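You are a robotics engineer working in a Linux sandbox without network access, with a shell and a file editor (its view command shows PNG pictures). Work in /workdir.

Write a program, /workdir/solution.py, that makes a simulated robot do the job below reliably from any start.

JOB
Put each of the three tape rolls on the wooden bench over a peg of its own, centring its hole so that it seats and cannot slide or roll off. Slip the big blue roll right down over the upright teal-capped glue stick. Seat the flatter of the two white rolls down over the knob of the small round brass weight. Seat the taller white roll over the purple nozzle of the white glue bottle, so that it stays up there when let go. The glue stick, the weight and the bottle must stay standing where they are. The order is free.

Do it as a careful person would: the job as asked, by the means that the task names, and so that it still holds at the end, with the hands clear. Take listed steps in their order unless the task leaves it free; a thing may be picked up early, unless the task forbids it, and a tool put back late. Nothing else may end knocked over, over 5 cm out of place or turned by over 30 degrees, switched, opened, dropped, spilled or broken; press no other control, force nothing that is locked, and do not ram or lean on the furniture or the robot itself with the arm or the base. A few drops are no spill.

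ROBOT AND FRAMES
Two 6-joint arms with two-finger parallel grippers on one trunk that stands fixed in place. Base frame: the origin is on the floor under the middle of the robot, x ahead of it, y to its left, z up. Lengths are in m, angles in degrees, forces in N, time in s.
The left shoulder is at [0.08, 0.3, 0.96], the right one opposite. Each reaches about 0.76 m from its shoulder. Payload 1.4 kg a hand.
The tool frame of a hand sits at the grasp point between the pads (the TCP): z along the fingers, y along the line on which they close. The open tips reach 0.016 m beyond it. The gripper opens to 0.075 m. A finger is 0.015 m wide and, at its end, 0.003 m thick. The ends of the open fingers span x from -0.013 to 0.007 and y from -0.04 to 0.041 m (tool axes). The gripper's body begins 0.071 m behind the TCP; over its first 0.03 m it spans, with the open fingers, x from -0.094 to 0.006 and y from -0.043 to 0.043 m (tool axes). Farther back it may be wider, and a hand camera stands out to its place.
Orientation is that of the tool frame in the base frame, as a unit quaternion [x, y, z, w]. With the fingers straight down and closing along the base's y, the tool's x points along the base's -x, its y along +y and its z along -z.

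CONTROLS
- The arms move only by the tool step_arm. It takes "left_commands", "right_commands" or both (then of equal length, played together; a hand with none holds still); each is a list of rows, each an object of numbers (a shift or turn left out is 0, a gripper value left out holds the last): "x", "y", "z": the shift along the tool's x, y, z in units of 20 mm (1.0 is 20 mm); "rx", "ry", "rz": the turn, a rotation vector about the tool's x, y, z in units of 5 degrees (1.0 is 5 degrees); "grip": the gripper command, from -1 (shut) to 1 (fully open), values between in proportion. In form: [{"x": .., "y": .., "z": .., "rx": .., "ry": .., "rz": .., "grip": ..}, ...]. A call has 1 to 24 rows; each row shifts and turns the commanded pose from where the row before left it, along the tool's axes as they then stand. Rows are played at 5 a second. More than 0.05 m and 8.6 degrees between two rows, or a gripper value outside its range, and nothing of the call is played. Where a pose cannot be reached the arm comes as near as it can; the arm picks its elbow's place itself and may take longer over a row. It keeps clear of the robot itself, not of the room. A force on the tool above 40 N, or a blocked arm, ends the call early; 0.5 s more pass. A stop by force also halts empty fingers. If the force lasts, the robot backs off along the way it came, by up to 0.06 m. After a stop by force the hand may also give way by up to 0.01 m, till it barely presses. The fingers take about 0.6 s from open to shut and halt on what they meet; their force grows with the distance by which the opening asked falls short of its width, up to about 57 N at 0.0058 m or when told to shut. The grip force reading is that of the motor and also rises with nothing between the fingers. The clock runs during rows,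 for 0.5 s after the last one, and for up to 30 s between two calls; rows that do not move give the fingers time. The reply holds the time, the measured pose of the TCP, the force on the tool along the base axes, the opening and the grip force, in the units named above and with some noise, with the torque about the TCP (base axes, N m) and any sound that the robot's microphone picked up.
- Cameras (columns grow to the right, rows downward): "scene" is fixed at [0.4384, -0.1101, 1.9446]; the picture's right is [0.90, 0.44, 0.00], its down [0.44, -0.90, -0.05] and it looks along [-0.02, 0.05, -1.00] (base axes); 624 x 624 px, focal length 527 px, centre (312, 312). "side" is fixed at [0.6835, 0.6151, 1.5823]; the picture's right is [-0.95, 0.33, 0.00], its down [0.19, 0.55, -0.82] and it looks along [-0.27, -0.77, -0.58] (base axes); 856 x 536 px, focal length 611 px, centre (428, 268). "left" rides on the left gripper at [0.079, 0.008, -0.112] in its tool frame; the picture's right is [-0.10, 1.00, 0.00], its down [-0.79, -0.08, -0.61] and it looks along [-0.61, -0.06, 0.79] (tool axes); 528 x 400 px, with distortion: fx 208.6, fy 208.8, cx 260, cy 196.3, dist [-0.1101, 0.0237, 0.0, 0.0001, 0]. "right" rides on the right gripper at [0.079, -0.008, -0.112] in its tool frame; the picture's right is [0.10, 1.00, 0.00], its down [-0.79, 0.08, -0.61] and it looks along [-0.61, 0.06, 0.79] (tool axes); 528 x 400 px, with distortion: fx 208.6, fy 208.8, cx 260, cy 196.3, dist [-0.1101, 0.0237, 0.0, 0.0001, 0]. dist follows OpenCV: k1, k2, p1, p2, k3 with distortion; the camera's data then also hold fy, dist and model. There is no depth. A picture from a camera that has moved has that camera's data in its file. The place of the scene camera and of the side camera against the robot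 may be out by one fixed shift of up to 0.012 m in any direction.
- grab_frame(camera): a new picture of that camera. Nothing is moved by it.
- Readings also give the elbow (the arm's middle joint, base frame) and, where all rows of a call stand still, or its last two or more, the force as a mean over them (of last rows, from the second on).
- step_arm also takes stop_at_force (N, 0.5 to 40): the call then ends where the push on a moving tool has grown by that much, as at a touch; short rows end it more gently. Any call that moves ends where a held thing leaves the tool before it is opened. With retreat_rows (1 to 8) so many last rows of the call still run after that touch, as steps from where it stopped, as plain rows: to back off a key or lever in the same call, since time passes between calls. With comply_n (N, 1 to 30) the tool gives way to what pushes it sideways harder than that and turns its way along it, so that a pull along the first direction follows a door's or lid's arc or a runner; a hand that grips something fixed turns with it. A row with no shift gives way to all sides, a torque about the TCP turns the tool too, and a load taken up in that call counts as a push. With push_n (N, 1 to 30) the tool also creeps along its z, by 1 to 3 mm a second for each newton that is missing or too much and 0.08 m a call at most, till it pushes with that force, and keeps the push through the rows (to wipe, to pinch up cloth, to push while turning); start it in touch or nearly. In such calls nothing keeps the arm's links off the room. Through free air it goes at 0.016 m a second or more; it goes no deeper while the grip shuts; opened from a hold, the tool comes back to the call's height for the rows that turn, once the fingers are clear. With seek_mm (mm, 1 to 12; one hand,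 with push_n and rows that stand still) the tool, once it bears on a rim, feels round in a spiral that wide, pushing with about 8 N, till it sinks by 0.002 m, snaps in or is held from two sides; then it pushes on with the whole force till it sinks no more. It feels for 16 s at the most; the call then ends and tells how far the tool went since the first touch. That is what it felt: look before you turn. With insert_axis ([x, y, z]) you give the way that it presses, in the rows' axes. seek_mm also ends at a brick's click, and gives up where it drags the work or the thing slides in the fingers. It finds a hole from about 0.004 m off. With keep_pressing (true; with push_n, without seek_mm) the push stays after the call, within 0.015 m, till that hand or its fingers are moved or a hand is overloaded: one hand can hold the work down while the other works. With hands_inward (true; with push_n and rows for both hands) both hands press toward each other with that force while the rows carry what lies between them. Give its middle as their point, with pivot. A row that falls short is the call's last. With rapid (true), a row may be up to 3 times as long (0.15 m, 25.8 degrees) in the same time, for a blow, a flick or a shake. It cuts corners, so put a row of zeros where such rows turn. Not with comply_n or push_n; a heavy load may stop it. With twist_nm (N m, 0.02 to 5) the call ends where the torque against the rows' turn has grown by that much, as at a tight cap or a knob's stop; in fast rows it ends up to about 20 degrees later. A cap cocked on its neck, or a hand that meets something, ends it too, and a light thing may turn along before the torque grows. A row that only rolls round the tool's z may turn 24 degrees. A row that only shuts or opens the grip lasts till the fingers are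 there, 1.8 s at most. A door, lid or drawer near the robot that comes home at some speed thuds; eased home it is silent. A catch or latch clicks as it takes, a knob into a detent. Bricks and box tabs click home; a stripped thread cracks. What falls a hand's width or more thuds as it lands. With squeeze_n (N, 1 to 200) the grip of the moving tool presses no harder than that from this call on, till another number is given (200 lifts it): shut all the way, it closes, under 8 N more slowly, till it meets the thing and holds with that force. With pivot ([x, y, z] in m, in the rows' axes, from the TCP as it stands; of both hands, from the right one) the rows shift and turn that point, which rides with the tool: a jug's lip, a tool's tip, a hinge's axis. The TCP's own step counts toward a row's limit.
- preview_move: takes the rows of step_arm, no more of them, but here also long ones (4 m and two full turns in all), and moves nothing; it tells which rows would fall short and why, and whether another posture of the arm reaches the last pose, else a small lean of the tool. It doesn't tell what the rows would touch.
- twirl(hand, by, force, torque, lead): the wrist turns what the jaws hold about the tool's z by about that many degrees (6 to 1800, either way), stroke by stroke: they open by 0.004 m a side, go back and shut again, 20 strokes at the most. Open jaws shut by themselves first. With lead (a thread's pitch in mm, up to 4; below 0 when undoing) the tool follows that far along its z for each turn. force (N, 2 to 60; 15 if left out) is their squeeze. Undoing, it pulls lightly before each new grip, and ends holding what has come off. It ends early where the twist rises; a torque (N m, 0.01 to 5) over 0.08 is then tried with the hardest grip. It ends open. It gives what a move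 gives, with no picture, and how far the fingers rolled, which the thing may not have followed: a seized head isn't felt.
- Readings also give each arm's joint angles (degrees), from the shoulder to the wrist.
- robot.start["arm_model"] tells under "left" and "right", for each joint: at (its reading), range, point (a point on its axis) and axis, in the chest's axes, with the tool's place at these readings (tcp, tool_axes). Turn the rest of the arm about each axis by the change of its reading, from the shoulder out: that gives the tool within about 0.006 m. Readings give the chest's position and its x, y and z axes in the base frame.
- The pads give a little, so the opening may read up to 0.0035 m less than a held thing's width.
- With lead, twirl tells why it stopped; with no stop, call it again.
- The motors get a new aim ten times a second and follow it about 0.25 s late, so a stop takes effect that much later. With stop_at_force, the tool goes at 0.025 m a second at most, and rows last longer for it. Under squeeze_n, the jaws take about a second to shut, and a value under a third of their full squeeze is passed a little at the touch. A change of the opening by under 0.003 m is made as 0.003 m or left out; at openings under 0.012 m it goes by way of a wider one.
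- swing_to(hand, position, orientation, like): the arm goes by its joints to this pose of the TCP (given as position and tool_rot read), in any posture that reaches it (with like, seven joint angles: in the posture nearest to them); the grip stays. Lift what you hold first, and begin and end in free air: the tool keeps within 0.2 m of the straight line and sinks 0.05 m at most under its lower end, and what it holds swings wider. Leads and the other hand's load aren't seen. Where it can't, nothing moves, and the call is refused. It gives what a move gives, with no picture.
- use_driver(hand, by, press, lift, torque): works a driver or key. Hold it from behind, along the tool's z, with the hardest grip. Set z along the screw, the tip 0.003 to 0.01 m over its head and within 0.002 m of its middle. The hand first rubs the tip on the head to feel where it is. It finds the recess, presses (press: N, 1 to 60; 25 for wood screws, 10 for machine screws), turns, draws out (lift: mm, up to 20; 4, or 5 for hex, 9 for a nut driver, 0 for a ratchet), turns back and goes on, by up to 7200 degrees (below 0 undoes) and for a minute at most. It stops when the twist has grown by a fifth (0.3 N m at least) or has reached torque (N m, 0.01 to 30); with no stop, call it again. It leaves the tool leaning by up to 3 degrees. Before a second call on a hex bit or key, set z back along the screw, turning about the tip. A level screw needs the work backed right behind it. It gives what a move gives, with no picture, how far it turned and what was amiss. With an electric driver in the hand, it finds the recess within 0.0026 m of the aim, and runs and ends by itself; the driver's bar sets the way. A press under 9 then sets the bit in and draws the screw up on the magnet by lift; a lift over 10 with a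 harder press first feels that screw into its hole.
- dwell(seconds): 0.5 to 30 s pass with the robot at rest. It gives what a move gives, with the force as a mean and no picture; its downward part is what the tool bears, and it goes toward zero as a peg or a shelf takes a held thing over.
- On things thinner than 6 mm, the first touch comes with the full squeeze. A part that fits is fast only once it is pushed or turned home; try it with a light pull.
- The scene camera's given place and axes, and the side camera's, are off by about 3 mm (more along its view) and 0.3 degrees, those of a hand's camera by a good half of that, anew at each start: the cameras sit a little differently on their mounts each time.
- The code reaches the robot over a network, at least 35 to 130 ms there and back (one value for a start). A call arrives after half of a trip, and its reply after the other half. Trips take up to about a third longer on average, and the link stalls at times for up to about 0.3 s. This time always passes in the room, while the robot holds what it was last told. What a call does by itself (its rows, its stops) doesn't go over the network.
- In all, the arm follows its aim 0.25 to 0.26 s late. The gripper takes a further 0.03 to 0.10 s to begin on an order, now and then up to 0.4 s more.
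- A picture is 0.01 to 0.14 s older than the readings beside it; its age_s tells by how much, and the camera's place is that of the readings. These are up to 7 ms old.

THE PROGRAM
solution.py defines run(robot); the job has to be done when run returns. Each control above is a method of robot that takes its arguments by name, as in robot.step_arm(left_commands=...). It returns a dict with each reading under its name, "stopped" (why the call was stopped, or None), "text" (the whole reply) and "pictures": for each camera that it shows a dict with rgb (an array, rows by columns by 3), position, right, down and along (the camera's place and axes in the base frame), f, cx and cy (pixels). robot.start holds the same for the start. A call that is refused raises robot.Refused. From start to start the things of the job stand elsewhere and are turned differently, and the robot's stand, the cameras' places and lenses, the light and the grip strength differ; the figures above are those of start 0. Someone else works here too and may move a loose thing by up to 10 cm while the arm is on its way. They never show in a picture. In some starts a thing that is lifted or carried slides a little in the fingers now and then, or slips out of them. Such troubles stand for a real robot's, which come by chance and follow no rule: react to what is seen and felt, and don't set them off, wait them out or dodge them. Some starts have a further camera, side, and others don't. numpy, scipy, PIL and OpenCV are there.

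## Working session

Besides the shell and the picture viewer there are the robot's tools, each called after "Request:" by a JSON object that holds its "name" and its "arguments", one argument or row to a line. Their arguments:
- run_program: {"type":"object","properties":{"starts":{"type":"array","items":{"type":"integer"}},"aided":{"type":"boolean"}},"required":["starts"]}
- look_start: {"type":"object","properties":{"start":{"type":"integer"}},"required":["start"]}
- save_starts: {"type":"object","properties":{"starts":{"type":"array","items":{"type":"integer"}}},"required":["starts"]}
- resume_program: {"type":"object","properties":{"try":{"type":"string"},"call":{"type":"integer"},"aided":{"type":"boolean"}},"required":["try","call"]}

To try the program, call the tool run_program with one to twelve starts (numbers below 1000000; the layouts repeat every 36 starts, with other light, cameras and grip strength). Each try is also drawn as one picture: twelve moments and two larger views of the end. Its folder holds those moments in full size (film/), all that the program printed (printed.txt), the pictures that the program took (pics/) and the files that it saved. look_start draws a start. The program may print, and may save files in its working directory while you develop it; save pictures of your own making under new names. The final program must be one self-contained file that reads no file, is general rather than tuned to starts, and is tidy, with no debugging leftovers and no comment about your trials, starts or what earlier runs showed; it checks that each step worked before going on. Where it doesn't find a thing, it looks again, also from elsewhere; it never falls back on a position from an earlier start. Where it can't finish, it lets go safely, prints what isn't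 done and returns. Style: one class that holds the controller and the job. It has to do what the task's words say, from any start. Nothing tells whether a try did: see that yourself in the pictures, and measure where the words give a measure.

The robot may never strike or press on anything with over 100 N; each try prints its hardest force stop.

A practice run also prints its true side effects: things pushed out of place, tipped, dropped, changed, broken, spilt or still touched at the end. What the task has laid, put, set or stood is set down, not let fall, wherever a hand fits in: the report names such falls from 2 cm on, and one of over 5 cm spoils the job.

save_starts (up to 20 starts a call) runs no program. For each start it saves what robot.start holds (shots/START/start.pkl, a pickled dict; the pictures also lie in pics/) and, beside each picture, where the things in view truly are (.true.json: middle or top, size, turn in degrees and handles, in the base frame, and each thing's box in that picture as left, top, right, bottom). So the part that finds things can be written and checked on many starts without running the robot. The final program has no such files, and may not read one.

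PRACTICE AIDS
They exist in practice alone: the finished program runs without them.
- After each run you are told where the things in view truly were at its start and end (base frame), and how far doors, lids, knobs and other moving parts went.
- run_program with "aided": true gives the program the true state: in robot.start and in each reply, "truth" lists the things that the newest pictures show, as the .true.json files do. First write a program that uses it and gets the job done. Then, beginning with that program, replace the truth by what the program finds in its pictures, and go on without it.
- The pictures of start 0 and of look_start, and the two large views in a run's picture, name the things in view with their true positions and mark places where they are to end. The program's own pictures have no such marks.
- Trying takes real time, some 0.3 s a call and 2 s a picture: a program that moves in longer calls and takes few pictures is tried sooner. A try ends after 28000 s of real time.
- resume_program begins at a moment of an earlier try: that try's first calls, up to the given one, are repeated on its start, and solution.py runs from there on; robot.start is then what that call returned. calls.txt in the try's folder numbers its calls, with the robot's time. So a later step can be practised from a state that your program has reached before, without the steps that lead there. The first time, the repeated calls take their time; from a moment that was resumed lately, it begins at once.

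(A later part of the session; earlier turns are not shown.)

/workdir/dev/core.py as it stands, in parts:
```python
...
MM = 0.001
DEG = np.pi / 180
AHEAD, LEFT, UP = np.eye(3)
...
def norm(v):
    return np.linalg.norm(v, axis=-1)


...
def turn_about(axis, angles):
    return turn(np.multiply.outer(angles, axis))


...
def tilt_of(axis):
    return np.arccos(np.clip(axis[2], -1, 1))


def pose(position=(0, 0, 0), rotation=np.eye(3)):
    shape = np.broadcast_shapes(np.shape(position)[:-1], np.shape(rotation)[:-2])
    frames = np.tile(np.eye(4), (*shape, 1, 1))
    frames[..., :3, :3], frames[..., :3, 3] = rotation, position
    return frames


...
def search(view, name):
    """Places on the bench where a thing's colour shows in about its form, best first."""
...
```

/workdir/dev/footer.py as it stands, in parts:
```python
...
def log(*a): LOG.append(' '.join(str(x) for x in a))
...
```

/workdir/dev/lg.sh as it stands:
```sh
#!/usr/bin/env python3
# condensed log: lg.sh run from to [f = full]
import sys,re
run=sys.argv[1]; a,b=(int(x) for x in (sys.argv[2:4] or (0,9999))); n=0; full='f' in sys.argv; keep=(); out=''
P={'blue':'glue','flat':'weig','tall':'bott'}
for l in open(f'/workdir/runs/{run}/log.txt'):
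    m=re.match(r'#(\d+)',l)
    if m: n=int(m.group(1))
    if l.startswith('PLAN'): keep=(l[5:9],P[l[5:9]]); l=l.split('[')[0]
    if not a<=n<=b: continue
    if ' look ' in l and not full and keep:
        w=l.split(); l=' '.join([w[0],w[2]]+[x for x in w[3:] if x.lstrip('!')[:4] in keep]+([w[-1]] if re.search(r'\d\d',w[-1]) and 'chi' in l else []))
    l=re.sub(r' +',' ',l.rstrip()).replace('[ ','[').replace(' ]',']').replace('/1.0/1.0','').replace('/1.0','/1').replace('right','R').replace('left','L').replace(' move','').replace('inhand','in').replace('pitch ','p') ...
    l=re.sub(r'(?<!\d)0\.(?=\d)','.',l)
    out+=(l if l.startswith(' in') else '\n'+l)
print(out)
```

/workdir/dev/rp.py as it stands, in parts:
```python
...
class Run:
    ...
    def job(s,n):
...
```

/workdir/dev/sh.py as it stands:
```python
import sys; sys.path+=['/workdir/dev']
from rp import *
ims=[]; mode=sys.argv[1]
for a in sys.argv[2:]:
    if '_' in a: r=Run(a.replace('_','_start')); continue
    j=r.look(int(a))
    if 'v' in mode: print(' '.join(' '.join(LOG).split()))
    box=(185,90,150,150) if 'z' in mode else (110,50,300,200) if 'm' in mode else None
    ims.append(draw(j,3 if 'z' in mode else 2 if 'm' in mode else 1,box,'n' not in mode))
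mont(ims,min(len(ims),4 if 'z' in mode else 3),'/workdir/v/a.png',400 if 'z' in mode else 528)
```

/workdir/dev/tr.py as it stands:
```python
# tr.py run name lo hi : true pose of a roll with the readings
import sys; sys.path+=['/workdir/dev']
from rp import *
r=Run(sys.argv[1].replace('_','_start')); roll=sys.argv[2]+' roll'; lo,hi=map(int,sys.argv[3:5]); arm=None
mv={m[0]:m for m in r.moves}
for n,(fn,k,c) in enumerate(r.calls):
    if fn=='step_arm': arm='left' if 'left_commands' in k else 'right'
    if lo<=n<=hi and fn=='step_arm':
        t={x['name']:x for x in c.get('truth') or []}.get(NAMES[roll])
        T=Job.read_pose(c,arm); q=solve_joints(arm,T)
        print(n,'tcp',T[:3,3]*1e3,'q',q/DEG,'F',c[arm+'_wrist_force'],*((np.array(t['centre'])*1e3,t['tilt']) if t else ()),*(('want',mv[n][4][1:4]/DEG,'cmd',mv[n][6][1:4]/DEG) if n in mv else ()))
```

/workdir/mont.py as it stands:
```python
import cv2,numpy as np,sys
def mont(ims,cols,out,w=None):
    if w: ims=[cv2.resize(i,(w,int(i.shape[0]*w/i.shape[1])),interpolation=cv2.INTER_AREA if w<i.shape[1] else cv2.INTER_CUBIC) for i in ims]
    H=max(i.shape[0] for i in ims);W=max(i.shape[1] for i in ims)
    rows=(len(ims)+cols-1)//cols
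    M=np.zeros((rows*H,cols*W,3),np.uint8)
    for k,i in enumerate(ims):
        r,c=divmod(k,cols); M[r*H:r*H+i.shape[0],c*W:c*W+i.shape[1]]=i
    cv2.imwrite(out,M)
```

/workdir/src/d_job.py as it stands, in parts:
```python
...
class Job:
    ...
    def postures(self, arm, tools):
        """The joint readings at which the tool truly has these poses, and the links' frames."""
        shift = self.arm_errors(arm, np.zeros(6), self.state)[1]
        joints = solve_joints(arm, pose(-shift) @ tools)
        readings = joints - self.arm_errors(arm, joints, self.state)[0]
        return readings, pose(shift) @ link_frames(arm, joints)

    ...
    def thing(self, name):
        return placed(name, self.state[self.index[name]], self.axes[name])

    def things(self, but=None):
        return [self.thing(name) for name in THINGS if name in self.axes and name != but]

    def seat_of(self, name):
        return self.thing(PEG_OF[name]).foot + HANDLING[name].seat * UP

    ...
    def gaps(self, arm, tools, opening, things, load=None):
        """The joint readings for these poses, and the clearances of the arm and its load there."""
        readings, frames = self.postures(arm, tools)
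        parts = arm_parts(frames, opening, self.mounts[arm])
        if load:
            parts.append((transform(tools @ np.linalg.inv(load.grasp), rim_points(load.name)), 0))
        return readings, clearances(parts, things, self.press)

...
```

Request:
{"name": "run_program", "arguments": {
  "starts": [116,152,188,224,61,62,63,64,65,66,67,68],
  "aided": true
}}

```text
start 116: the program ran to its end; ended at 216 s after 96 calls; force stops 0; side effects: none; picture: runs/021_start116/film.png
truly, at the start (base frame, m): masking tape middle [0.686, 0.238, 0.892], turned 136.0 degrees; glue stick middle [0.729, 0.054, 0.928], turned -180.0 degrees; narrow tape roll middle [0.552, -0.097, 0.886], turned -107.0 degrees; brass paper weight middle [0.743, -0.013, 0.902], turned 108.0 degrees; medium tape roll middle [0.542, -0.259, 0.892], turned 36.0 degrees; glue bottle middle [0.758, -0.222, 0.967], turned 125.0 degrees; light pad middle [0.71, 0.51, 0.888], turned -90.0 degrees; right press bench drawer middle [0.708, 0.133, 0.741], slid to 0.0 (shut 0.0, open 0.385); light pad key middle [0.62, 0.662, 0.897], slid to -0.0 (shut 0.0, open 0.002)
truly, at the end (base frame, m): masking tape middle [0.712, 0.07, 0.892], turned 132.0 degrees; glue stick middle [0.729, 0.054, 0.928], turned -180.0 degrees; narrow tape roll middle [0.744, -0.012, 0.907], turned -107.0 degrees; brass paper weight middle [0.744, -0.013, 0.902], turned 108.0 degrees; medium tape roll middle [0.759, -0.223, 1.042], turned 58.0 degrees; glue bottle middle [0.758, -0.222, 0.967], turned 125.0 degrees
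truly, parts that move: right press bench drawer slides from 0 (shut) to 385 (open) mm: 0 at the start, 0 to 0 on the way, 0 at the end; light pad key slides from 0 (shut) to 2 (open) mm: -0 at the start, -0 to -0 on the way, -0 at the end; screw press platen slides from 0 (shut) to 60 (open) mm: 0 at the start, 0 to 0 on the way, 0 at the end; screw press bar turns from 0 (shut) to 200 (open) degrees: 0 at the start, 0 to 0 on the way, 0 at the end
calls 96 pics 35 t 216.2 real 429

start 152: the program ran to its end; ended at 222 s after 103 calls; force stops 0; side effects: none; picture: runs/021_start152/film.png
truly, at the start (base frame, m): masking tape middle [0.686, 0.238, 0.892], turned 136.0 degrees; glue stick middle [0.729, 0.054, 0.928], turned -180.0 degrees; narrow tape roll middle [0.552, -0.097, 0.886], turned -107.0 degrees; brass paper weight middle [0.743, -0.013, 0.902], turned 108.0 degrees; medium tape roll middle [0.542, -0.259, 0.892], turned 36.0 degrees; glue bottle middle [0.758, -0.222, 0.967], turned 125.0 degrees; light pad middle [0.71, 0.51, 0.888], turned -90.0 degrees; right press bench drawer middle [0.708, 0.133, 0.741], slid to 0.0 (shut 0.0, open 0.385); light pad key middle [0.62, 0.662, 0.897], slid to -0.0 (shut 0.0, open 0.002)
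truly, at the end (base frame, m): masking tape middle [0.706, 0.067, 0.892], turned 122.0 degrees; glue stick middle [0.729, 0.054, 0.928], turned -180.0 degrees; narrow tape roll middle [0.744, -0.012, 0.907], turned -107.0 degrees; brass paper weight middle [0.744, -0.013, 0.902], turned 108.0 degrees; medium tape roll middle [0.758, -0.221, 1.042], turned 58.0 degrees; glue bottle middle [0.758, -0.222, 0.967], turned 125.0 degrees
truly, parts that move: right press bench drawer slides from 0 (shut) to 385 (open) mm: 0 at the start, 0 to 0 on the way, 0 at the end; light pad key slides from 0 (shut) to 2 (open) mm: -0 at the start, -0 to -0 on the way, -0 at the end; screw press platen slides from 0 (shut) to 60 (open) mm: 0 at the start, 0 to 0 on the way, 0 at the end; screw press bar turns from 0 (shut) to 200 (open) degrees: 0 at the start, 0 to 0 on the way, 0 at the end
calls 103 pics 35 t 221.4 real 449

start 188: the program ran to its end; ended at 257 s after 117 calls; force stops 0; side effects: none; picture: runs/021_start188/film.png
truly, at the start (base frame, m): masking tape middle [0.686, 0.238, 0.892], turned 136.0 degrees; glue stick middle [0.729, 0.054, 0.928], turned -180.0 degrees; narrow tape roll middle [0.552, -0.097, 0.886], turned -107.0 degrees; brass paper weight middle [0.743, -0.013, 0.902], turned 108.0 degrees; medium tape roll middle [0.542, -0.259, 0.892], turned 36.0 degrees; glue bottle middle [0.758, -0.222, 0.967], turned 125.0 degrees; light pad middle [0.71, 0.51, 0.888], turned -90.0 degrees; right press bench drawer middle [0.708, 0.133, 0.741], slid to 0.0 (shut 0.0, open 0.385); light pad key middle [0.62, 0.662, 0.897], slid to -0.0 (shut 0.0, open 0.002)
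truly, at the end (base frame, m): masking tape middle [0.711, 0.068, 0.892], turned 123.0 degrees; glue stick middle [0.728, 0.055, 0.928], turned 179.0 degrees; narrow tape roll middle [0.744, -0.011, 0.907], turned -107.0 degrees; brass paper weight middle [0.744, -0.013, 0.902], turned 108.0 degrees; medium tape roll middle [0.756, -0.223, 1.042], turned 58.0 degrees; glue bottle middle [0.758, -0.222, 0.967], turned 125.0 degrees
truly, parts that move: right press bench drawer slides from 0 (shut) to 385 (open) mm: 0 at the start, 0 to 0 on the way, 0 at the end; light pad key slides from 0 (shut) to 2 (open) mm: -0 at the start, -0 to -0 on the way, -0 at the end; screw press platen slides from 0 (shut) to 60 (open) mm: 0 at the start, 0 to 0 on the way, 0 at the end; screw press bar turns from 0 (shut) to 200 (open) degrees: 0 at the start, 0 to 0 on the way, 0 at the end
Setback: the blue roll has left the fingers.
  at call 50 seat
calls 117 pics 40 t 257.3 real 456

start 224: the program ran to its end; ended at 209 s after 99 calls; force stops 0; side effects: none; picture: runs/021_start224/film.png
truly, at the start (base frame, m): masking tape middle [0.686, 0.238, 0.892], turned 136.0 degrees; glue stick middle [0.729, 0.054, 0.928], turned -180.0 degrees; narrow tape roll middle [0.552, -0.097, 0.886], turned -107.0 degrees; brass paper weight middle [0.743, -0.013, 0.902], turned 108.0 degrees; medium tape roll middle [0.542, -0.259, 0.892], turned 36.0 degrees; glue bottle middle [0.758, -0.222, 0.967], turned 125.0 degrees; light pad middle [0.71, 0.51, 0.888], turned -90.0 degrees; right press bench drawer middle [0.708, 0.133, 0.741], slid to 0.0 (shut 0.0, open 0.385); light pad key middle [0.62, 0.662, 0.897], slid to -0.0 (shut 0.0, open 0.002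)
truly, at the end (base frame, m): masking tape middle [0.723, 0.07, 0.892], turned 120.0 degrees; glue stick middle [0.729, 0.054, 0.928], turned -180.0 degrees; narrow tape roll middle [0.743, -0.013, 0.925], turned -105.0 degrees; brass paper weight middle [0.744, -0.013, 0.902], turned 108.0 degrees; medium tape roll middle [0.758, -0.222, 1.042], turned 58.0 degrees; glue bottle middle [0.758, -0.222, 0.967], turned 124.0 degrees
truly, parts that move: right press bench drawer slides from 0 (shut) to 385 (open) mm: 0 at the start, 0 to 0 on the way, 0 at the end; light pad key slides from 0 (shut) to 2 (open) mm: -0 at the start, -0 to -0 on the way, -0 at the end; screw press platen slides from 0 (shut) to 60 (open) mm: 0 at the start, 0 to 0 on the way, 0 at the end; screw press bar turns from 0 (shut) to 200 (open) degrees: 0 at the start, 0 to 0 on the way, 0 at the end
calls 99 pics 35 t 209.1 real 443

start 61: the program ran to its end; ended at 214 s after 109 calls; force stops 0; side effects: none; picture: runs/021_start61/film.png
truly, at the start (base frame, m): masking tape middle [0.548, 0.259, 0.892], turned -79.0 degrees; glue stick middle [0.556, 0.163, 0.928], turned -3.0 degrees; narrow tape roll middle [0.475, 0.067, 0.886], turned -101.0 degrees; brass paper weight middle [0.42, -0.084, 0.902], turned -157.0 degrees; medium tape roll middle [0.53, -0.116, 0.892], turned 77.0 degrees; glue bottle middle [0.574, -0.208, 0.967], turned 31.0 degrees; light pad middle [0.56, 0.51, 0.888], turned -90.0 degrees; right press bench drawer middle [0.558, 0.133, 0.741], slid to 0.0 (shut 0.0, open 0.385); silicone release board middle [0.75, 0.205, 0.88], turned 0.0 degrees
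truly, at the end (base frame, m): masking tape middle [0.554, 0.17, 0.892], turned -89.0 degrees; glue stick middle [0.556, 0.163, 0.928], turned -3.0 degrees; narrow tape roll middle [0.418, -0.084, 0.907], turned -118.0 degrees; brass paper weight middle [0.42, -0.084, 0.902], turned -157.0 degrees; medium tape roll middle [0.572, -0.208, 1.042], turned 78.0 degrees; glue bottle middle [0.574, -0.208, 0.967], turned 30.0 degrees; light pad middle [0.56, 0.51, 0.888], turned -90.0 degrees
truly, parts that move: right press bench drawer slides from 0 (shut) to 385 (open) mm: 0 at the start, 0 to 0 on the way, 0 at the end; light pad key slides from 0 (shut) to 2 (open) mm: -0 at the start, -0 to -0 on the way, -0 at the end; screw press platen slides from 0 (shut) to 60 (open) mm: 0 at the start, 0 to 0 on the way, 0 at the end; screw press bar turns from 0 (shut) to 200 (open) degrees: 0 at the start, 0 to 0 on the way, 0 at the end
calls 109 pics 37 t 213.3 real 421

start 62: the program ran to its end; ended at 199 s after 102 calls; force stops 0; side effects: none; picture: runs/021_start62/film.png
truly, at the start (base frame, m): masking tape middle [0.458, 0.139, 0.892], turned -57.0 degrees; glue stick middle [0.639, 0.089, 0.928], turned 119.0 degrees; narrow tape roll middle [0.498, 0.004, 0.886], turned -138.0 degrees; brass paper weight middle [0.647, -0.102, 0.902], turned -161.0 degrees; medium tape roll middle [0.511, -0.141, 0.892], turned -180.0 degrees; glue bottle middle [0.584, -0.294, 0.967], turned -85.0 degrees; light pad middle [0.61, 0.51, 0.888], turned -90.0 degrees; right press bench drawer middle [0.608, 0.133, 0.741], slid to 0.0 (shut 0.0, open 0.385); light pad key middle [0.52, 0.662, 0.897], slid to -0.0 (shut 0.0, open 0.002)
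truly, at the end (base frame, m): masking tape middle [0.634, 0.083, 0.892], turned -57.0 degrees; glue stick middle [0.639, 0.089, 0.928], turned 119.0 degrees; narrow tape roll middle [0.647, -0.102, 0.907], turned -154.0 degrees; brass paper weight middle [0.648, -0.102, 0.902], turned -161.0 degrees; medium tape roll middle [0.585, -0.293, 1.042], turned 162.0 degrees; glue bottle middle [0.584, -0.294, 0.967], turned -85.0 degrees; light pad middle [0.61, 0.51, 0.888], turned -90.0 degrees
truly, parts that move: right press bench drawer slides from 0 (shut) to 385 (open) mm: 0 at the start, 0 to 0 on the way, 0 at the end; light pad key slides from 0 (shut) to 2 (open) mm: -0 at the start, -0 to -0 on the way, -0 at the end; screw press platen slides from 0 (shut) to 60 (open) mm: 0 at the start, 0 to 0 on the way, 0 at the end; screw press bar turns from 0 (shut) to 200 (open) degrees: 0 at the start, 0 to 0 on the way, 0 at the end
calls 102 pics 34 t 198.5 real 379

start 63: the program ran to its end; ended at 197 s after 98 calls; force stops 0; side effects: none; picture: runs/021_start63/film.png
truly, at the start (base frame, m): masking tape middle [0.533, 0.172, 0.892], turned -114.0 degrees; glue stick middle [0.57, 0.016, 0.928], turned -127.0 degrees; narrow tape roll middle [0.554, -0.066, 0.886], turned -176.0 degrees; brass paper weight middle [0.624, -0.055, 0.902], turned -170.0 degrees; medium tape roll middle [0.51, -0.263, 0.892], turned 32.0 degrees; glue bottle middle [0.633, -0.21, 0.967], turned -98.0 degrees; light pad middle [0.61, 0.51, 0.888], turned -90.0 degrees; right press bench drawer middle [0.608, 0.133, 0.741], slid to 0.0 (shut 0.0, open 0.385)
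truly, at the end (base frame, m): masking tape middle [0.57, 0.021, 0.892], turned -124.0 degrees; glue stick middle [0.57, 0.016, 0.928], turned -127.0 degrees; narrow tape roll middle [0.624, -0.055, 0.907], turned -178.0 degrees; brass paper weight middle [0.624, -0.055, 0.902], turned -171.0 degrees; medium tape roll middle [0.632, -0.211, 1.042], turned 37.0 degrees; glue bottle middle [0.633, -0.21, 0.967], turned -98.0 degrees; light pad middle [0.61, 0.51, 0.888], turned -90.0 degrees
truly, parts that move: right press bench drawer slides from 0 (shut) to 385 (open) mm: 0 at the start, 0 to 0 on the way, 0 at the end; screw press platen slides from 0 (shut) to 60 (open) mm: 0 at the start, 0 to 0 on the way, 0 at the end; screw press bar turns from 0 (shut) to 200 (open) degrees: 0 at the start, 0 to 0 on the way, 0 at the end
calls 98 pics 34 t 196.7 real 387

start 64: the program ran to its end; ended at 219 s after 107 calls; force stops 0; side effects: none; picture: runs/021_start64/film.png
truly, at the start (base frame, m): masking tape middle [0.483, 0.252, 0.892], turned -93.0 degrees; glue stick middle [0.509, 0.136, 0.928], turned -148.0 degrees; narrow tape roll middle [0.412, 0.014, 0.886], turned 46.0 degrees; brass paper weight middle [0.455, -0.066, 0.902], turned 7.0 degrees; medium tape roll middle [0.48, -0.218, 0.892], turned 11.0 degrees; glue bottle middle [0.623, -0.155, 0.967], turned 30.0 degrees; right press bench drawer middle [0.558, 0.183, 0.741], slid to 0.0 (shut 0.0, open 0.385); light pad middle [0.56, 0.56, 0.888], turned -90.0 degrees; silicone release board middle [0.75, 0.255, 0.88], turned 0.0 degrees
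truly, at the end (base frame, m): masking tape middle [0.509, 0.141, 0.892], turned -98.0 degrees; glue stick middle [0.509, 0.136, 0.928], turned -148.0 degrees; narrow tape roll middle [0.455, -0.066, 0.907], turned 35.0 degrees; brass paper weight middle [0.455, -0.066, 0.902], turned 7.0 degrees; medium tape roll middle [0.621, -0.155, 1.042], turned 20.0 degrees; glue bottle middle [0.623, -0.155, 0.967], turned 30.0 degrees; light pad middle [0.56, 0.56, 0.888], turned -90.0 degrees
truly, parts that move: right press bench drawer slides from 0 (shut) to 385 (open) mm: 0 at the start, 0 to 0 on the way, 0 at the end; light pad key slides from 0 (shut) to 2 (open) mm: -0 at the start, -0 to -0 on the way, -0 at the end; screw press platen slides from 0 (shut) to 60 (open) mm: 0 at the start, 0 to 0 on the way, 0 at the end; screw press bar turns from 0 (shut) to 200 (open) degrees: 0 at the start, 0 to 0 on the way, 0 at the end
Setback: the blue roll has left the fingers.
  at call 18 pick
calls 107 pics 38 t 218.9 real 411

start 65: the program ran to its end; ended at 204 s after 100 calls; force stops 0; side effects: none; picture: runs/021_start65/film.png
truly, at the start (base frame, m): masking tape middle [0.453, 0.189, 0.892], turned -74.0 degrees; glue stick middle [0.638, 0.121, 0.928], turned 38.0 degrees; narrow tape roll middle [0.459, 0.021, 0.886], turned -163.0 degrees; brass paper weight middle [0.646, -0.094, 0.902], turned 10.0 degrees; medium tape roll middle [0.551, -0.151, 0.892], turned 3.0 degrees; glue bottle middle [0.555, -0.276, 0.967], turned 57.0 degrees; light pad middle [0.61, 0.51, 0.888], turned -90.0 degrees; right press bench drawer middle [0.608, 0.133, 0.741], slid to 0.0 (shut 0.0, open 0.385)
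truly, at the end (base frame, m): masking tape middle [0.638, 0.125, 0.893], turned -74.0 degrees; glue stick middle [0.638, 0.121, 0.928], turned 38.0 degrees; narrow tape roll middle [0.644, -0.095, 0.907], turned 178.0 degrees; brass paper weight middle [0.646, -0.094, 0.902], turned 10.0 degrees; medium tape roll middle [0.555, -0.275, 1.042], turned -11.0 degrees; glue bottle middle [0.555, -0.276, 0.967], turned 57.0 degrees; light pad middle [0.61, 0.51, 0.888], turned -90.0 degrees
truly, parts that move: right press bench drawer slides from 0 (shut) to 385 (open) mm: 0 at the start, 0 to 0 on the way, 0 at the end; light pad key slides from 0 (shut) to 2 (open) mm: -0 at the start, -0 to -0 on the way, -0 at the end; screw press platen slides from 0 (shut) to 60 (open) mm: 0 at the start, 0 to 0 on the way, 0 at the end; screw press bar turns from 0 (shut) to 200 (open) degrees: 0 at the start, 0 to 0 on the way, 0 at the end
calls 100 pics 34 t 204.2 real 409

start 66: the program ran to its end; ended at 193 s after 98 calls; force stops 0; side effects: none; picture: runs/021_start66/film.png
truly, at the start (base frame, m): masking tape middle [0.555, 0.207, 0.892], turned -106.0 degrees; glue stick middle [0.652, 0.061, 0.928], turned 38.0 degrees; narrow tape roll middle [0.525, 0.002, 0.886], turned 171.0 degrees; brass paper weight middle [0.589, -0.074, 0.902], turned -62.0 degrees; medium tape roll middle [0.507, -0.128, 0.892], turned 36.0 degrees; glue bottle middle [0.718, -0.273, 0.967], turned 179.0 degrees; light pad middle [0.71, 0.51, 0.888], turned -90.0 degrees; right press bench drawer middle [0.708, 0.133, 0.741], slid to 0.0 (shut 0.0, open 0.385); light pad key middle [0.62, 0.662, 0.897], slid to -0.0 (shut 0.0, open 0.002)
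truly, at the end (base frame, m): masking tape middle [0.647, 0.058, 0.892], turned -118.0 degrees; glue stick middle [0.652, 0.061, 0.928], turned 38.0 degrees; narrow tape roll middle [0.589, -0.074, 0.907], turned 160.0 degrees; brass paper weight middle [0.59, -0.073, 0.902], turned -62.0 degrees; medium tape roll middle [0.717, -0.273, 1.042], turned 17.0 degrees; glue bottle middle [0.718, -0.273, 0.967], turned 179.0 degrees
truly, parts that move: right press bench drawer slides from 0 (shut) to 385 (open) mm: 0 at the start, 0 to 0 on the way, 0 at the end; light pad key slides from 0 (shut) to 2 (open) mm: -0 at the start, -0 to -0 on the way, -0 at the end; screw press platen slides from 0 (shut) to 60 (open) mm: 0 at the start, 0 to 0 on the way, 0 at the end; screw press bar turns from 0 (shut) to 200 (open) degrees: 0 at the start, 0 to 0 on the way, 0 at the end
calls 98 pics 34 t 192.9 real 370

start 67: the program ran to its end; ended at 193 s after 97 calls; force stops 0; side effects: none; picture: runs/021_start67/film.png
truly, at the start (base frame, m): masking tape middle [0.437, 0.197, 0.892], turned -85.0 degrees; glue stick middle [0.487, 0.032, 0.928], turned 135.0 degrees; narrow tape roll middle [0.42, -0.122, 0.886], turned -83.0 degrees; brass paper weight middle [0.517, -0.146, 0.902], turned 177.0 degrees; medium tape roll middle [0.409, -0.224, 0.892], turned 94.0 degrees; glue bottle middle [0.505, -0.334, 0.967], turned 150.0 degrees; light pad middle [0.61, 0.46, 0.888], turned -90.0 degrees; light pad key middle [0.52, 0.612, 0.897], slid to -0.0 (shut 0.0, open 0.002); right press bench drawer middle [0.608, 0.083, 0.741], slid to 0.0 (shut 0.0, open 0.385)
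truly, at the end (base frame, m): masking tape middle [0.482, 0.036, 0.892], turned -134.0 degrees; glue stick middle [0.487, 0.032, 0.928], turned 135.0 degrees; narrow tape roll middle [0.518, -0.146, 0.907], turned -91.0 degrees; brass paper weight middle [0.517, -0.146, 0.902], turned 177.0 degrees; medium tape roll middle [0.505, -0.335, 1.042], turned 78.0 degrees; glue bottle middle [0.505, -0.334, 0.967], turned 150.0 degrees; light pad middle [0.61, 0.46, 0.888], turned -90.0 degrees; light pad key middle [0.52, 0.612, 0.897], slid to -0.0 (shut 0.0, open 0.002)
truly, parts that move: light pad key slides from 0 (shut) to 2 (open) mm: -0 at the start, -0 to -0 on the way, -0 at the end; right press bench drawer slides from 0 (shut) to 385 (open) mm: 0 at the start, 0 to 0 on the way, 0 at the end; screw press platen slides from 0 (shut) to 60 (open) mm: 0 at the start, 0 to 0 on the way, 0 at the end; screw press bar turns from 0 (shut) to 200 (open) degrees: 0 at the start, 0 to 0 on the way, 0 at the end
calls 97 pics 35 t 192.9 real 381

start 68: the program ran to its end; ended at 189 s after 95 calls; force stops 0; side effects: none; picture: runs/021_start68/film.png
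truly, at the start (base frame, m): masking tape middle [0.485, 0.182, 0.892], turned 67.0 degrees; glue stick middle [0.52, 0.055, 0.928], turned -65.0 degrees; narrow tape roll middle [0.395, -0.102, 0.886], turned 176.0 degrees; brass paper weight middle [0.51, -0.092, 0.902], turned 149.0 degrees; medium tape roll middle [0.492, -0.304, 0.892], turned -24.0 degrees; glue bottle middle [0.514, -0.188, 0.967], turned 165.0 degrees; light pad middle [0.56, 0.46, 0.888], turned -90.0 degrees; light pad key middle [0.47, 0.612, 0.897], slid to -0.0 (shut 0.0, open 0.002); right press bench drawer middle [0.558, 0.083, 0.741], slid to 0.0 (shut 0.0, open 0.385)
truly, at the end (base frame, m): masking tape middle [0.515, 0.051, 0.892], turned 56.0 degrees; glue stick middle [0.52, 0.055, 0.928], turned -65.0 degrees; narrow tape roll middle [0.512, -0.093, 0.907], turned -174.0 degrees; brass paper weight middle [0.51, -0.092, 0.902], turned 149.0 degrees; medium tape roll middle [0.514, -0.188, 1.042], turned -9.0 degrees; glue bottle middle [0.514, -0.188, 0.967], turned 165.0 degrees; light pad middle [0.56, 0.46, 0.888], turned -90.0 degrees; light pad key middle [0.47, 0.612, 0.897], slid to -0.0 (shut 0.0, open 0.002)
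truly, parts that move: light pad key slides from 0 (shut) to 2 (open) mm: -0 at the start, -0 to -0 on the way, -0 at the end; right press bench drawer slides from 0 (shut) to 385 (open) mm: 0 at the start, 0 to 0 on the way, 0 at the end; screw press platen slides from 0 (shut) to 60 (open) mm: 0 at the start, 0 to 0 on the way, 0 at the end; screw press bar turns from 0 (shut) to 200 (open) degrees: 0 at the start, 0 to 0 on the way, 0 at the end
calls 95 pics 34 t 188.9 real 375
```

```bash
cd /workdir && export OMP_NUM_THREADS=1 && python3 dev/lg.sh 021_start224 8 46 | cut -c1-230; python3 dev/tr.py 021_224 flat 20 40; grep -n "look" runs/021_start224/log.txt | tail -22 | cut -c1-200
```

```text
#8 look scene flat:.89 tall:.93 bott:1.00 weig:.83/.8/1 glue:.88 blue:.89 chi 2,0,0,0,0,0
STEP park
STEP park
PLAN flat roll R cost 155.7 p60 heading 23 89.2s
STEP pick
#9 grip R {'grip': .8666666666666669} .0701
#10 R 20 [324.8 80.6 -112.1] off [1.9 -2.4 -.7]
#11 R flat:.86/.9/1 weig:.91/.9/1
#12 R 5 [-.3 4.1 -35.2] off [-2.1 -.4 -3.3]
#13 R flat:.93/.4/1 weig:.93/.9/1
#14 R 3 [2.3 1. -21.7] off [1.2 -.2 .2]
#15 R flat:.81/.0/1 weig:.87/.7/.6
#16 R 2 [-1.5 -.8 -11.1] off [-1. .8 -.6]
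#17 grip R {'grip': -1.0} .0506
#18 R 5 [0. 0. 35.] off [-.2 -.1 2.5]
#19 R weig:.92/.9/1 flat:.96/.0/1 in [5.1 -0. 21.5] p59.9 s.0 t5.0 rel [-190.2 -84.3 39.4] err [3.8 1.9 0.] [3.5 3.4 -.2]
STEP seat
#20 scene weig:.82/.8/1
#21 R 14 [132.8 3.3 35.1] off [-.3 -1.2 4.7]
#22 R weig:.98/.9/1 flat:.94/.0/.9 in [5.1 -0. 21.5] p59.9 s.0 t11.9 rel [-68.1 -28. 80.6] err [1.8 2.9 -.8] [3. 3.3 -.2]
#23 R 8 [68.1 -.7 -15.3] off [-.5 -.5 .6]
#24 R weig:.80 flat:.93/.0/1 in [5.1 -0. 21.5] p59.9 s.0 t11.7 rel [-4.4 -5.4 65.8] err [2.5 2.3 -1.5] [3.1 3.2 -.1]
#25 R 2 [1. 3.3 -7.4] off [.6 -.2 .1]
#26 R 1 [-.6 0. -6.2] off [-.1 .2 .4]
#27 R weig:.82 flat:.84/.0/1 in [5.1 -0. 21.5] p59.9 s.0 t9.8 rel [-5.7 -1.3 51.7] err [2.6 2.4 -.5] [3.3 3.1 -0.]
#28 R 1 [.2 -1. .1] off [0. .4 .2]
#29 R weig:.97 flat:.93/.0/1 in [5.1 -0. 21.5] p59.9 s.0 t10.0 rel [-4.9 -1.5 52.4] err [2.4 2.1 -.8] [3.3 3. -.1]
#30 R 8 [6.1 -.5 -17.4] off [-.2 .1 3.5]
#31 grip R {'grip': .7600000000000002} .0654
#32 R 8 [0. 0. 59.] off [-0. .7 -7.6]
#33 R !flat:.35 !weig:.62/.5/.5
STEP park
#35 R 30 [-459.5 -283.4 98.1] off [.8 .1 2.]
#36 scene flat:.72 !weig:.64/.8/.6
STEP park
STEP park
PLAN blue roll L cost 93.9 p54 heading 4 9.0s
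STEP pick
#37 grip L {'grip': .1200000000000001} .0422
#39 L 24 [414.1 7.3 -114.4] off [.3 2.3 -2.2]
#40 L blue:.92 glue:.91/1/.8
#41 L 4 [2.9 -4. -27.7] off [-.4 -.6 1.1]
#42 L blue:.96 glue:.93/.9/.9
#43 L 4 [.2 -0. -26.8] off [-1.4 .8 -2.1]
#44 L blue:.90/1/.9 glue:.93
#45 L 2 [1. .2 -8.] off [.1 -.3 .5]
#46 grip L {'grip': -1.0} .0192
21 tcp [662.8 -47.1 970.4] q [23.  42.1 63.1  3.6  1.1  0.8] F [-2.5, 0.2, -1.1] [675. -41. 967.] 12 want [42.6 63.2  3.3] cmd [42.3 63.2  3.2]
23 tcp [725.  -21.9 956.5] q [22.8 63.1 27.6 18.1  0.9  0.8] F [-12.7, -6.4, -1.7] [738. -18. 953.] 12 want [63.4 27.2 18.3] cmd [63.4 27.3 18. ]
25 tcp [725.2 -18.5 949.2] q [23.1 65.3 23.9 21.   1.1  0.9] F [-4.2, -1.6, 0.3] [738. -13. 945.] 10 want [65.4 23.4 21.8] cmd [65.6 23.2 21.6]
26 tcp [724.5 -18.6 943.4] q [23.1 65.6 24.2 21.   1.1  1. ] F [1.5, 1.2, -0.3] [737. -14. 938.] 10 want [65.5 24.7 20.5] cmd [65.7 24.1 20.9]
28 tcp [725.  -19.1 943.7] q [23.1 65.5 24.4 20.7  1.   0.9] F [2.3, 1.6, 0.4] [738. -14. 939.] 10 want [65.5 24.5 20.7] cmd [65.7 24.1 20.9]
30 tcp [730.5 -17.1 929.9] q [23.  70.9 16.  25.1  1.   0.8] F [-8.7, -2.9, 0.1] [743. -13. 925.] 9 want [70.3 18.1 23.2] cmd [70.5 17.7 23.4]
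31 tcp [730.5 -17.4 930.3] q [23.  70.6 16.5 24.7  1.   0.9] F [1.2, 0.9, -0.1] [743. -13. 925.] 8
32 tcp [730.5 -16.6 981.7] q [23.1 63.  25.5 16.5  1.2  0.8] F [4.1, 1.8, -0.3] [743. -13. 925.] 8 want [62.2 26.1 15.8] cmd [62.4 25.8 16. ]
34 tcp [ 306.  -279.7 1074.3] q [  5.7 -23.5  91.3  78.1   2.6   4.3] F [-1.2, -0.4, -4.1] [743. -13. 925.] 8
35 tcp [ 269.6 -302.6 1079.9] q [ -0.1 -26.4  89.6  86.9   1.    0.6] F [0.5, 0.2, 1.1] [743. -13. 925.] 8 want [-25.8  89.5  87.4] cmd [-26.2  89.5  87. ]
37 tcp [ 269.9  300.4 1079.6] q [  0.1 -26.2  89.6  86.9   0.2   0.5] F [1.0, 0.2, 0.8] [743. -13. 925.] 8
38 tcp [683.3 285.5 949.1] q [-3.2 49.8 37.8 44.1 -6.9  0.4] F [-12.2, 1.6, -2.4] [743. -13. 925.] 8
39 tcp [683.9 286.7 949.6] q [-3.  49.6 38.3 43.4 -6.6  0.4] F [4.1, -0.7, 1.6] [743. -13. 925.] 8 want [49.3 38.4 43.4] cmd [49.4 38.4 43.3]
47:#33 look right !flat:.35/1.0/1.0 !weig:.62/.5/.5 glue:.94/.9/1.0 blue:.85/1.0/.5 chi 1,2,0,0
50:#36 look scene flat:.72/1.0/1.0 bott:1.00/1.0/1.0 !weig:.64/.8/.6 glue:.88/1.0/1.0 tall:.94/1.0/1.0 blue:.89/1.0/1.0 chi 1,1,0,0,0
57:#40 look left blue:.92/1.0/1.0 glue:.91/1.0/.8 chi 1,4,1,1
59:#42 look left blue:.96/1.0/1.0 glue:.93/.9/.9 chi 0,1,1,0
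61:#44 look left blue:.90/1.0/.9 glue:.93/1.0/1.0 chi 2,0,0
65:#48 look left glue:.93/1.0/1.0 blue:1.00/1.0/.9 chi 0,0
68:#49 look scene flat:.72/1.0/1.0 bott:.98/1.0/1.0 !weig:.66/.8/.6 glue:.87/1.0/1.0 tall:.95/1.0/1.0 chi 0,0,0,0
70:#51 look left glue:.91/1.0/.7 !flat:.49/1.0/1.0 weig:.78/.4/.8 blue:1.00/1.0/.9 chi 0,0,2
73:#53 look left glue:.93/.9/.6 !flat:.38/1.0/.8 !weig:.22/.0/.2 blue:1.00/1.0/.9 chi 1,0
77:#56 look left glue:.97/.9/.7 !flat:.36/1.0/1.0 !weig:.31/.0/.3 blue:.96/1.0/.9 chi 0,1
85:#63 look left  chi 0,5
88:#66 look scene flat:.74/1.0/.9 bott:1.00/1.0/1.0 !weig:.61/.8/.6 glue:.87/1.0/1.0 blue:.88/1.0/1.0 tall:.94/1.0/1.0 chi 0,0,0,6,0
95:#69 look right tall:.82/.3/1.0 bott:.83/1.0/.8 !flat:.42/.7/1.0 weig:.79/.5/.9 glue:.98/1.0/.4 chi 1,6,2,1,0,0
97:#71 look right  chi 11
99:#73 look right  chi 
105:#79 look right tall:1.00/.4/.2 chi 
108:#80 look scene flat:.75/1.0/.9 bott:1.00/1.0/1.0 !weig:.60/.8/.6 glue:.87/1.0/1.0 blue:.88/1.0/1.0 chi 0,0,0,0
110:#83 look right bott:.99/.9/1.0 tall:.98/.2/.8 chi 1,0
113:#85 look right bott:.97/.8/1.0 tall:.92/.2/.8 chi 1,1
118:#89 look right bott:.98/.8/1.0 tall:.95/.1/.8 chi 0,0
126:#96 look right tall:.90/.8/1.0 bott:.95/1.0/.5 chi 0,1,1,0
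129:#99 look scene tall:.94/1.0/1.0 flat:.76/1.0/.9 !weig:.60/.8/.6 glue:.85/1.0/1.0 blue:.89/1.0/1.0 chi 0,0,0,0
```

```bash
cd /workdir && export OMP_NUM_THREADS=1 && python3 dev/sh.py f 021_224 33 51 69 021_116 $(grep -A3 "grip right {'grip': 0.76" runs/021_start116/log.txt | grep look | head -1 | cut -d' ' -f1 | tr -d '#') 021_61 $(grep -A3 "grip.*{'grip': 0.76" runs/021_start61/log.txt | grep look | cut -d' ' -f1 | tr -d '#') && for s in 116 152 188; do python3 dev/lg.sh 021_start$s 25 40 | grep -v " in \[" | cut -c1-100 | head -16 | tr '\n' ';'; echo; done; python3 dev/t13.py 8
```

```text
;#25 R 2 [1. -.5 -9.3] off [-.3 -.2 .4];#26 R 1 [.3 .6 -6.5] off [.8 -.8 -2.3];#28 R 8 [5.8 .1 -14.6] off [-1.3 -.2 5.6];#29 grip R {'grip': .7600000000000002} .0656;#30 R 8 [0. 0. 59.] off [-.3 -.7 -9.7];#31 R flat:.90/.7/.9 weig:.79/1/.6;STEP park;#33 R 30 [-461.9 -287.7 98.2] off [-.9 .3 4.1];#34 scene flat:.98/1/.9 weig:.81/.8/.3 1,11,0,0,0,0;STEP park;STEP park;PLAN blue roll L cost 62.5 p54 heading 5 15.0s;STEP pick;#35 grip L {'grip': .1200000000000001} .042;#37 L 24 [412.8 9.3 -116.4] off [1. 1.1 1.1];
;#26 R 2 [1.8 1.8 -8.1] off [.5 -1.9 1.3];#27 R 1 [-.5 1.7 -7.4] off [-.1 -2.1 -.1];#28 R 1 [0. 2.1 .1] off [-.2 -.4 -2.3];#30 R 8 [6.6 .8 -14.7] off [.1 -.2 5.3];#31 grip R {'grip': .7600000000000002} .0656;#32 R 8 [0. 0. 59.] off [.5 .6 -6.1];#33 R flat:.87/.6/.9 weig:.76/1/.4;STEP park;#35 R 30 [-462.2 -281.4 94.1] off [-.2 -.1 4.8];#36 scene flat:.94 weig:.89/1/.6;STEP park;STEP park;PLAN blue roll L cost 73.0 p51 heading 14 9.4s;STEP pick;#37 grip L {'grip': .1200000000000001} .0421;
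;#25 R 2 [-.8 -.1 -10.2] off [-1. .6 -.5];#26 R 1 [1. -.2 -5.6] off [.7 1.5 .3];#27 R 1 [-.7 -1.3 -.4] off [.1 .2 -1.1];#29 R 8 [6.9 .3 -15.6] off [-.1 -.1 5.7];#30 grip R {'grip': .7600000000000002} .0655;#31 R 8 [0. 0. 59.] off [.5 -.2 -6.6];#32 R flat:.95/1/.9 weig:.83/1/.4;STEP park;#34 R 30 [-471.3 -271.9 94.] off [0. -.1 6.2];#35 scene flat:.78/1/.8 weig:.71/1/.6;STEP park;STEP park;PLAN blue roll L cost 61.9 p54 heading 4 12.2s;STEP pick;#36 grip L {'grip': .1200000000000001} .042;
8 f R c88 p57 l10 e15 g39/3 d17 | b L c37 p51 l6 o17 e26 g14/3 | t R c8 p75 e36 g28/39 28s
```

View /workdir/v/a.png

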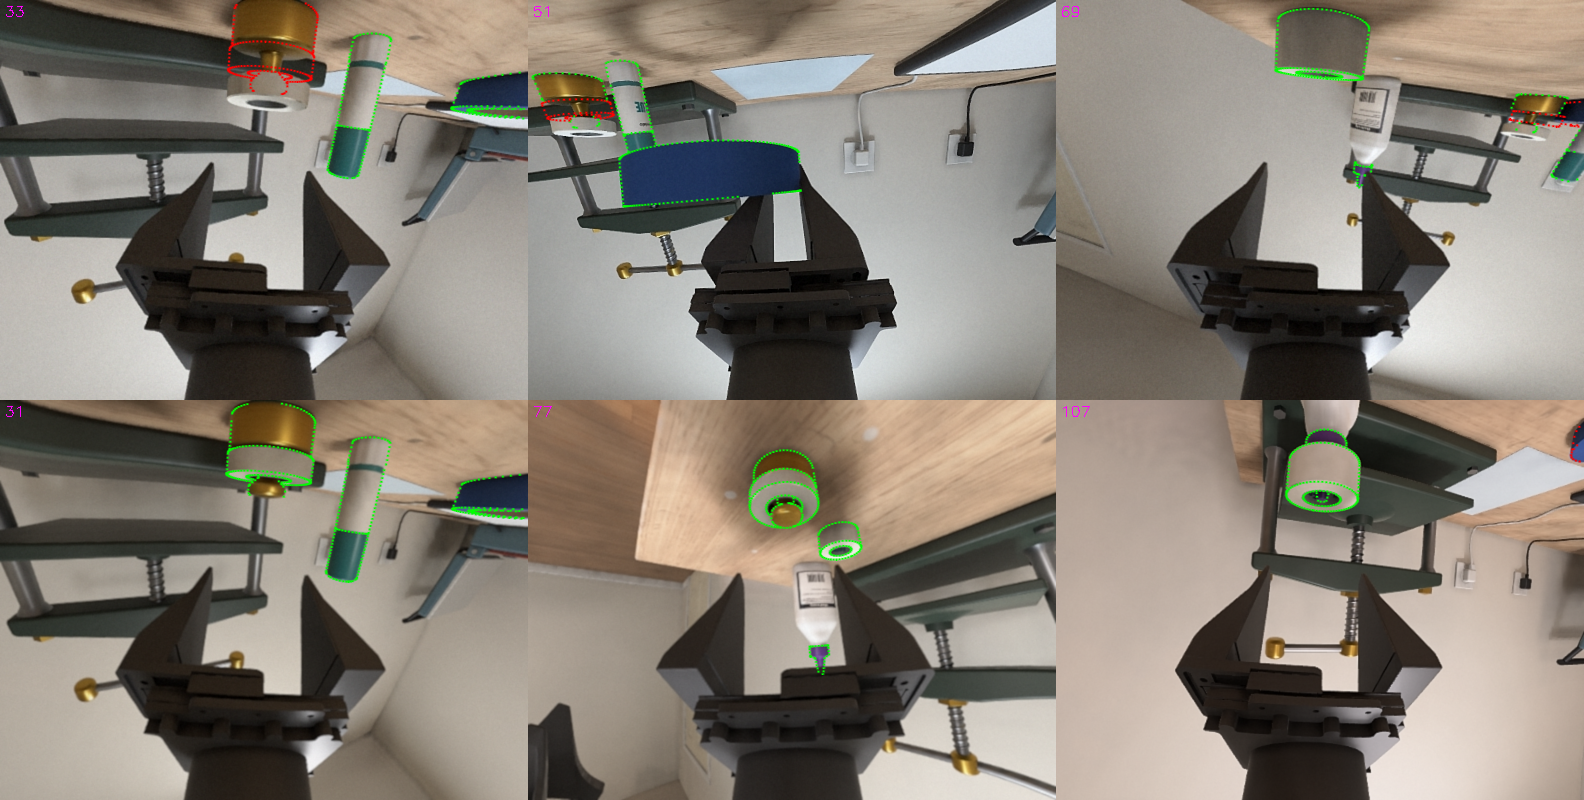

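```bash
cd /workdir && export OMP_NUM_THREADS=1 && cat > dev/w4.py <<'E'
import sys; sys.path+=['/workdir/dev']
from rp import *
for run,n in (('021_start224',29),('021_start116',27)):
    r=Run(run); j,_,_=r.job(n); L=j.load
    print(run,'lowest',L.lowest,'slant',tilt_of(L.slant[:3,2])/DEG,'weight',j.thing('weight').foot*1e3)
    for h in (21,17,14,11,8,4,0):
        o=[]
        for lean in (0,2,4,6,8,10,12):
            T=pose(j.seat_of(L.name))@L.place@pose(h*MM*UP,turn_about(LEFT,-lean*DEG))@L.grasp
            q,g=j.gaps(L.arm,T,.066,j.things()); short=norm((j.postures(L.arm,T)[1][-1]-T)[:3,3])
            o.append('e%2.0f s%2.0f g%3.0f'%(q[2]/DEG,short*1e3,g[-1,0]*1e3))
        print('%2d'%h,' | '.join(o))
E
python3 dev/w4.py; python3 - <<'E'
import pickle
s=pickle.load(open('/workdir/shots/8/start.pkl','rb'))
for j in s['arm_model']['right']['joints'] if 'joints' in s['arm_model']['right'] else s['arm_model']['right'].items(): print(j)
E
for s in 116 152 188; do python3 dev/tr.py 021_$s flat 27 31 | cut -c1-120; done
```

```text
021_start224 lowest 0.021 slant 0.9999999999999002 weight [746.3  -9.9 880. ]
21 e 9 s28 g 21 | e 9 s20 g 16 | e 9 s13 g 12 | e 9 s 6 g  8 | e11 s 0 g  3 | e21 s 0 g -3 | e27 s 0 g -9
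17 e 9 s27 g 17 | e 9 s19 g 13 | e 9 s12 g  8 | e 9 s 5 g  4 | e12 s 0 g -1 | e22 s 0 g -7 | e28 s 0 g-13
14 e 9 s26 g 14 | e 9 s18 g 10 | e 9 s11 g  6 | e 9 s 4 g  1 | e13 s 0 g -4 | e22 s 0 g-10 | e28 s 0 g-16
11 e 9 s25 g 12 | e 9 s18 g  7 | e 9 s11 g  3 | e 9 s 4 g -2 | e14 s 0 g -7 | e23 s 0 g-13 | e29 s 0 g-19
 8 e 9 s24 g  9 | e 9 s17 g  5 | e 9 s10 g -0 | e 9 s 3 g -5 | e15 s 0 g-10 | e23 s 0 g-16 | e29 s 0 g-22
 4 e 9 s24 g  5 | e 9 s16 g  1 | e 9 s 9 g -4 | e 9 s 2 g -9 | e16 s 0 g-14 | e24 s 0 g-20 | e29 s 0 g-26
 0 e 9 s23 g  2 | e 9 s15 g -3 | e 9 s 8 g -8 | e 9 s 2 g-12 | e17 s 0 g-18 | e25 s 0 g-24 | e30 s 0 g-30
021_start116 lowest 0.021 slant 0.9999999999999002 weight [750.5  -8.6 879.9]
21 e 8 s29 g 20 | e 8 s21 g 16 | e 8 s14 g 12 | e 8 s 7 g  7 | e 8 s 0 g  3 | e19 s 0 g -3 | e26 s 0 g -9
17 e 8 s28 g 17 | e 8 s20 g 12 | e 8 s13 g  8 | e 8 s 6 g  3 | e 9 s 0 g -1 | e20 s 0 g -7 | e26 s 0 g-13
14 e 8 s27 g 14 | e 8 s20 g 10 | e 8 s13 g  5 | e 8 s 6 g  1 | e11 s 0 g -4 | e21 s 0 g-10 | e27 s 0 g-16
11 e 8 s26 g 11 | e 8 s19 g  7 | e 8 s12 g  2 | e 8 s 5 g -2 | e12 s 0 g -7 | e21 s 0 g-13 | e27 s 0 g-19
 8 e 8 s26 g  8 | e 8 s18 g  4 | e 8 s11 g -0 | e 8 s 5 g -5 | e13 s 0 g-10 | e22 s 0 g-16 | e28 s 0 g-22
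 4 e 8 s25 g  5 | e 8 s18 g  0 | e 8 s11 g -4 | e 8 s 4 g -9 | e14 s 0 g-14 | e23 s 0 g-20 | e28 s 0 g-26
 0 e 8 s24 g  1 | e 8 s17 g -3 | e 8 s10 g -8 | e 8 s 3 g-13 | e15 s 0 g-18 | e23 s 0 g-24 | e29 s 0 g-30
('at', [0.1, 26.65, 0.0, 93.27, 59.9, 90.33, -0.29])
('range', [[-148.0, 173.0], [-88.0, 118.0], [0.0, 0.0], [2.0, 175.0], [-88.0, 88.0], [2.0, 178.0], [-118.0, 118.0]])
('point', [[0.06, -0.3, -0.0409], [0.08, -0.2999, 0.0], [0.08, -0.2999, 0.0], [0.1984, -0.2997, 0.236], [0.4407, -0.2993, 0.1658], [0.4804, -0.2992, 0.0919], [0.441, -0.2995, 0.0565]])
('axis', [[0.0, 0.0, 1.0], [-0.0018, 1.0, 0.0], [0.0, 0.0, 0.0], [-0.0018, 1.0, 0.0], [-0.0018, 1.0, 0.0], [-1.0, -0.0018, -0.0031], [0.0031, -0.0057, -1.0]])
('slides', [False, False, False, False, False, False, False])
('tcp', [0.3974, -0.3006, -0.0747])
('tool_axes', [[-1.0, -0.0069, -0.0031], [-0.0069, 1.0, -0.0057], [0.0031, -0.0057, -1.0]])
28 tcp [731.5 -17.4 932.7] q [23.1 70.4 16.8 24.1  1.3  1.1] F [3.8, 2.3, 0.8] [743. -13. 927.] 9 want [71.5 15.7 24.2] 
29 tcp [730.9 -16.2 932.5] q [23.1 70.2 17.3 23.7  1.2  1.1] F [-1.3, -1.2, 0.1] [744. -12. 907.] 0
30 tcp [731.2 -16.8 981.8] q [23.1 62.3 27.8 13.9  1.3  1.2] F [-1.0, -1.5, -1.6] [744. -12. 907.] 0 want [62.1 26.3 15.
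27 tcp [726.3 -21.2 944. ] q [22.9 65.8 23.8 21.1  1.   0.6] F [10.3, 4.4, 0.1] [737. -16. 938.] 10 want [65.6 24.2 20.7
28 tcp [725.5 -19.7 941.8] q [23.  65.9 23.9 21.   1.1  0.6] F [-11.8, -4.1, -1.5] [737. -16. 936.] 9 want [65.6 24.2 20
30 tcp [731.3 -16.5 932.5] q [23.1 69.9 18.  23.   1.1  0.7] F [9.8, 4.1, 1.7] [743. -13. 926.] 9 want [70.6 17.4 23.5] 
31 tcp [731.4 -16.9 932.2] q [23.1 69.9 18.2 22.9  1.1  0.6] F [1.3, 0.5, -0.1] [744. -12. 907.] 0
27 tcp [725.5 -19.6 943.1] q [23.2 65.6 24.6 20.3  2.1  1.5] F [-4.7, -2.2, -1.5] [736. -16. 936.] 10 want [65.3 25.  20
29 tcp [731.6 -16.8 933.2] q [23.2 69.8 18.4 22.6  1.9  1.5] F [6.8, 2.5, 1.8] [743. -13. 926.] 9 want [70.4 18.  22.8] 
30 tcp [731.7 -16.9 933.1] q [23.2 69.8 18.4 22.6  1.9  1.5] F [0.4, -0.2, 0.2] [744. -11. 907.] 0
31 tcp [732.6 -16.7 985.6] q [23.2 62.5 26.9 14.   1.9  1.4] F [3.6, 2.3, -0.6] [744. -11. 907.] 0 want [62.  26.9 14.2]
```

```bash
cd /workdir && export OMP_NUM_THREADS=1 && cat > dev/w5.py <<'E'
import sys,glob,re,os
for d in sorted(sum([glob.glob('/workdir/runs/%s_*'%a) for a in sys.argv[1:]],[])):
    L=open(d+'/log.txt').read().split('\n'); flat=False; o=[]
    for i,l in enumerate(L):
        if l.startswith('PLAN'): flat='flat' in l[:12]; p=re.search(r'pitch \d+',l).group(0)
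        m=re.match(r'#\d+ move \w+ 8 \[(.*?)\] off \[(.*?)\]',l)
        if flat and m and -20<float(m.group(1).split()[2])<-10 and abs(float(m.group(1).split()[0]))<12: o.append(p[6:]+':'+m.group(2).split()[2])
    print(os.path.basename(d).replace('_start','_'),*o,end=' | ')
E
python3 dev/w5.py 017 020 021; ls runs/021_start224/film; sed -n 28,33p runs/021_start224/calls.txt | cut -c1-200
```

```text
017_37 30:5.7 | 017_39 51:5. | 017_40 33:5.5 | 017_41 45:4.8 | 017_42 45:5.2 | 017_43 45:4.6 | 017_45 48:5.4 | 017_46 42:5.5 | 017_47 48:5.1 | 017_48 48:5.1 | 017_49 39:4.7 | 017_8 60:8.2 60:5. | 020_116 | 020_50 30:4. | 020_51 54:2.9 | 020_52 33:3.9 | 020_53 39:7.4 | 020_54 42:4.8 | 020_55 51:5.2 | 020_56 39:5.9 | 020_57 27:4.2 | 020_58 57:4.5 | 020_59 54:5.3 | 020_60 54:5.4 | 021_116 60:5.6 | 021_152 60:5.3 | 021_188 60:5.7 | 021_224 60:3.5 | 021_61 30:4.9 | 021_62 48:4.9 | 021_63 48:4.7 | 021_64 30:3.8 | 021_65 48:5.7 | 021_66 42:4.2 | 021_67 24:5.2 | 021_68 45:4. | 00_0s.png
01_14s.png
02_48s.png
03_60s.png
04_77s.png
05_100s.png
06_112s.png
07_128s.png
08_153s.png
09_172s.png
10_196s.png
11_209s.png
28 74.2 s step_arm
29 74.2 s grab_frame
30 77.3 s step_arm
31 79.1 s step_arm
32 81.9 s step_arm
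33 81.9 s grab_frame
```

```bash
cd /workdir && python3 -c "
import cv2
im=cv2.imread('runs/021_start224/film/04_77s.png'); print(im.shape)"
```

```text
(400, 640, 3)
```

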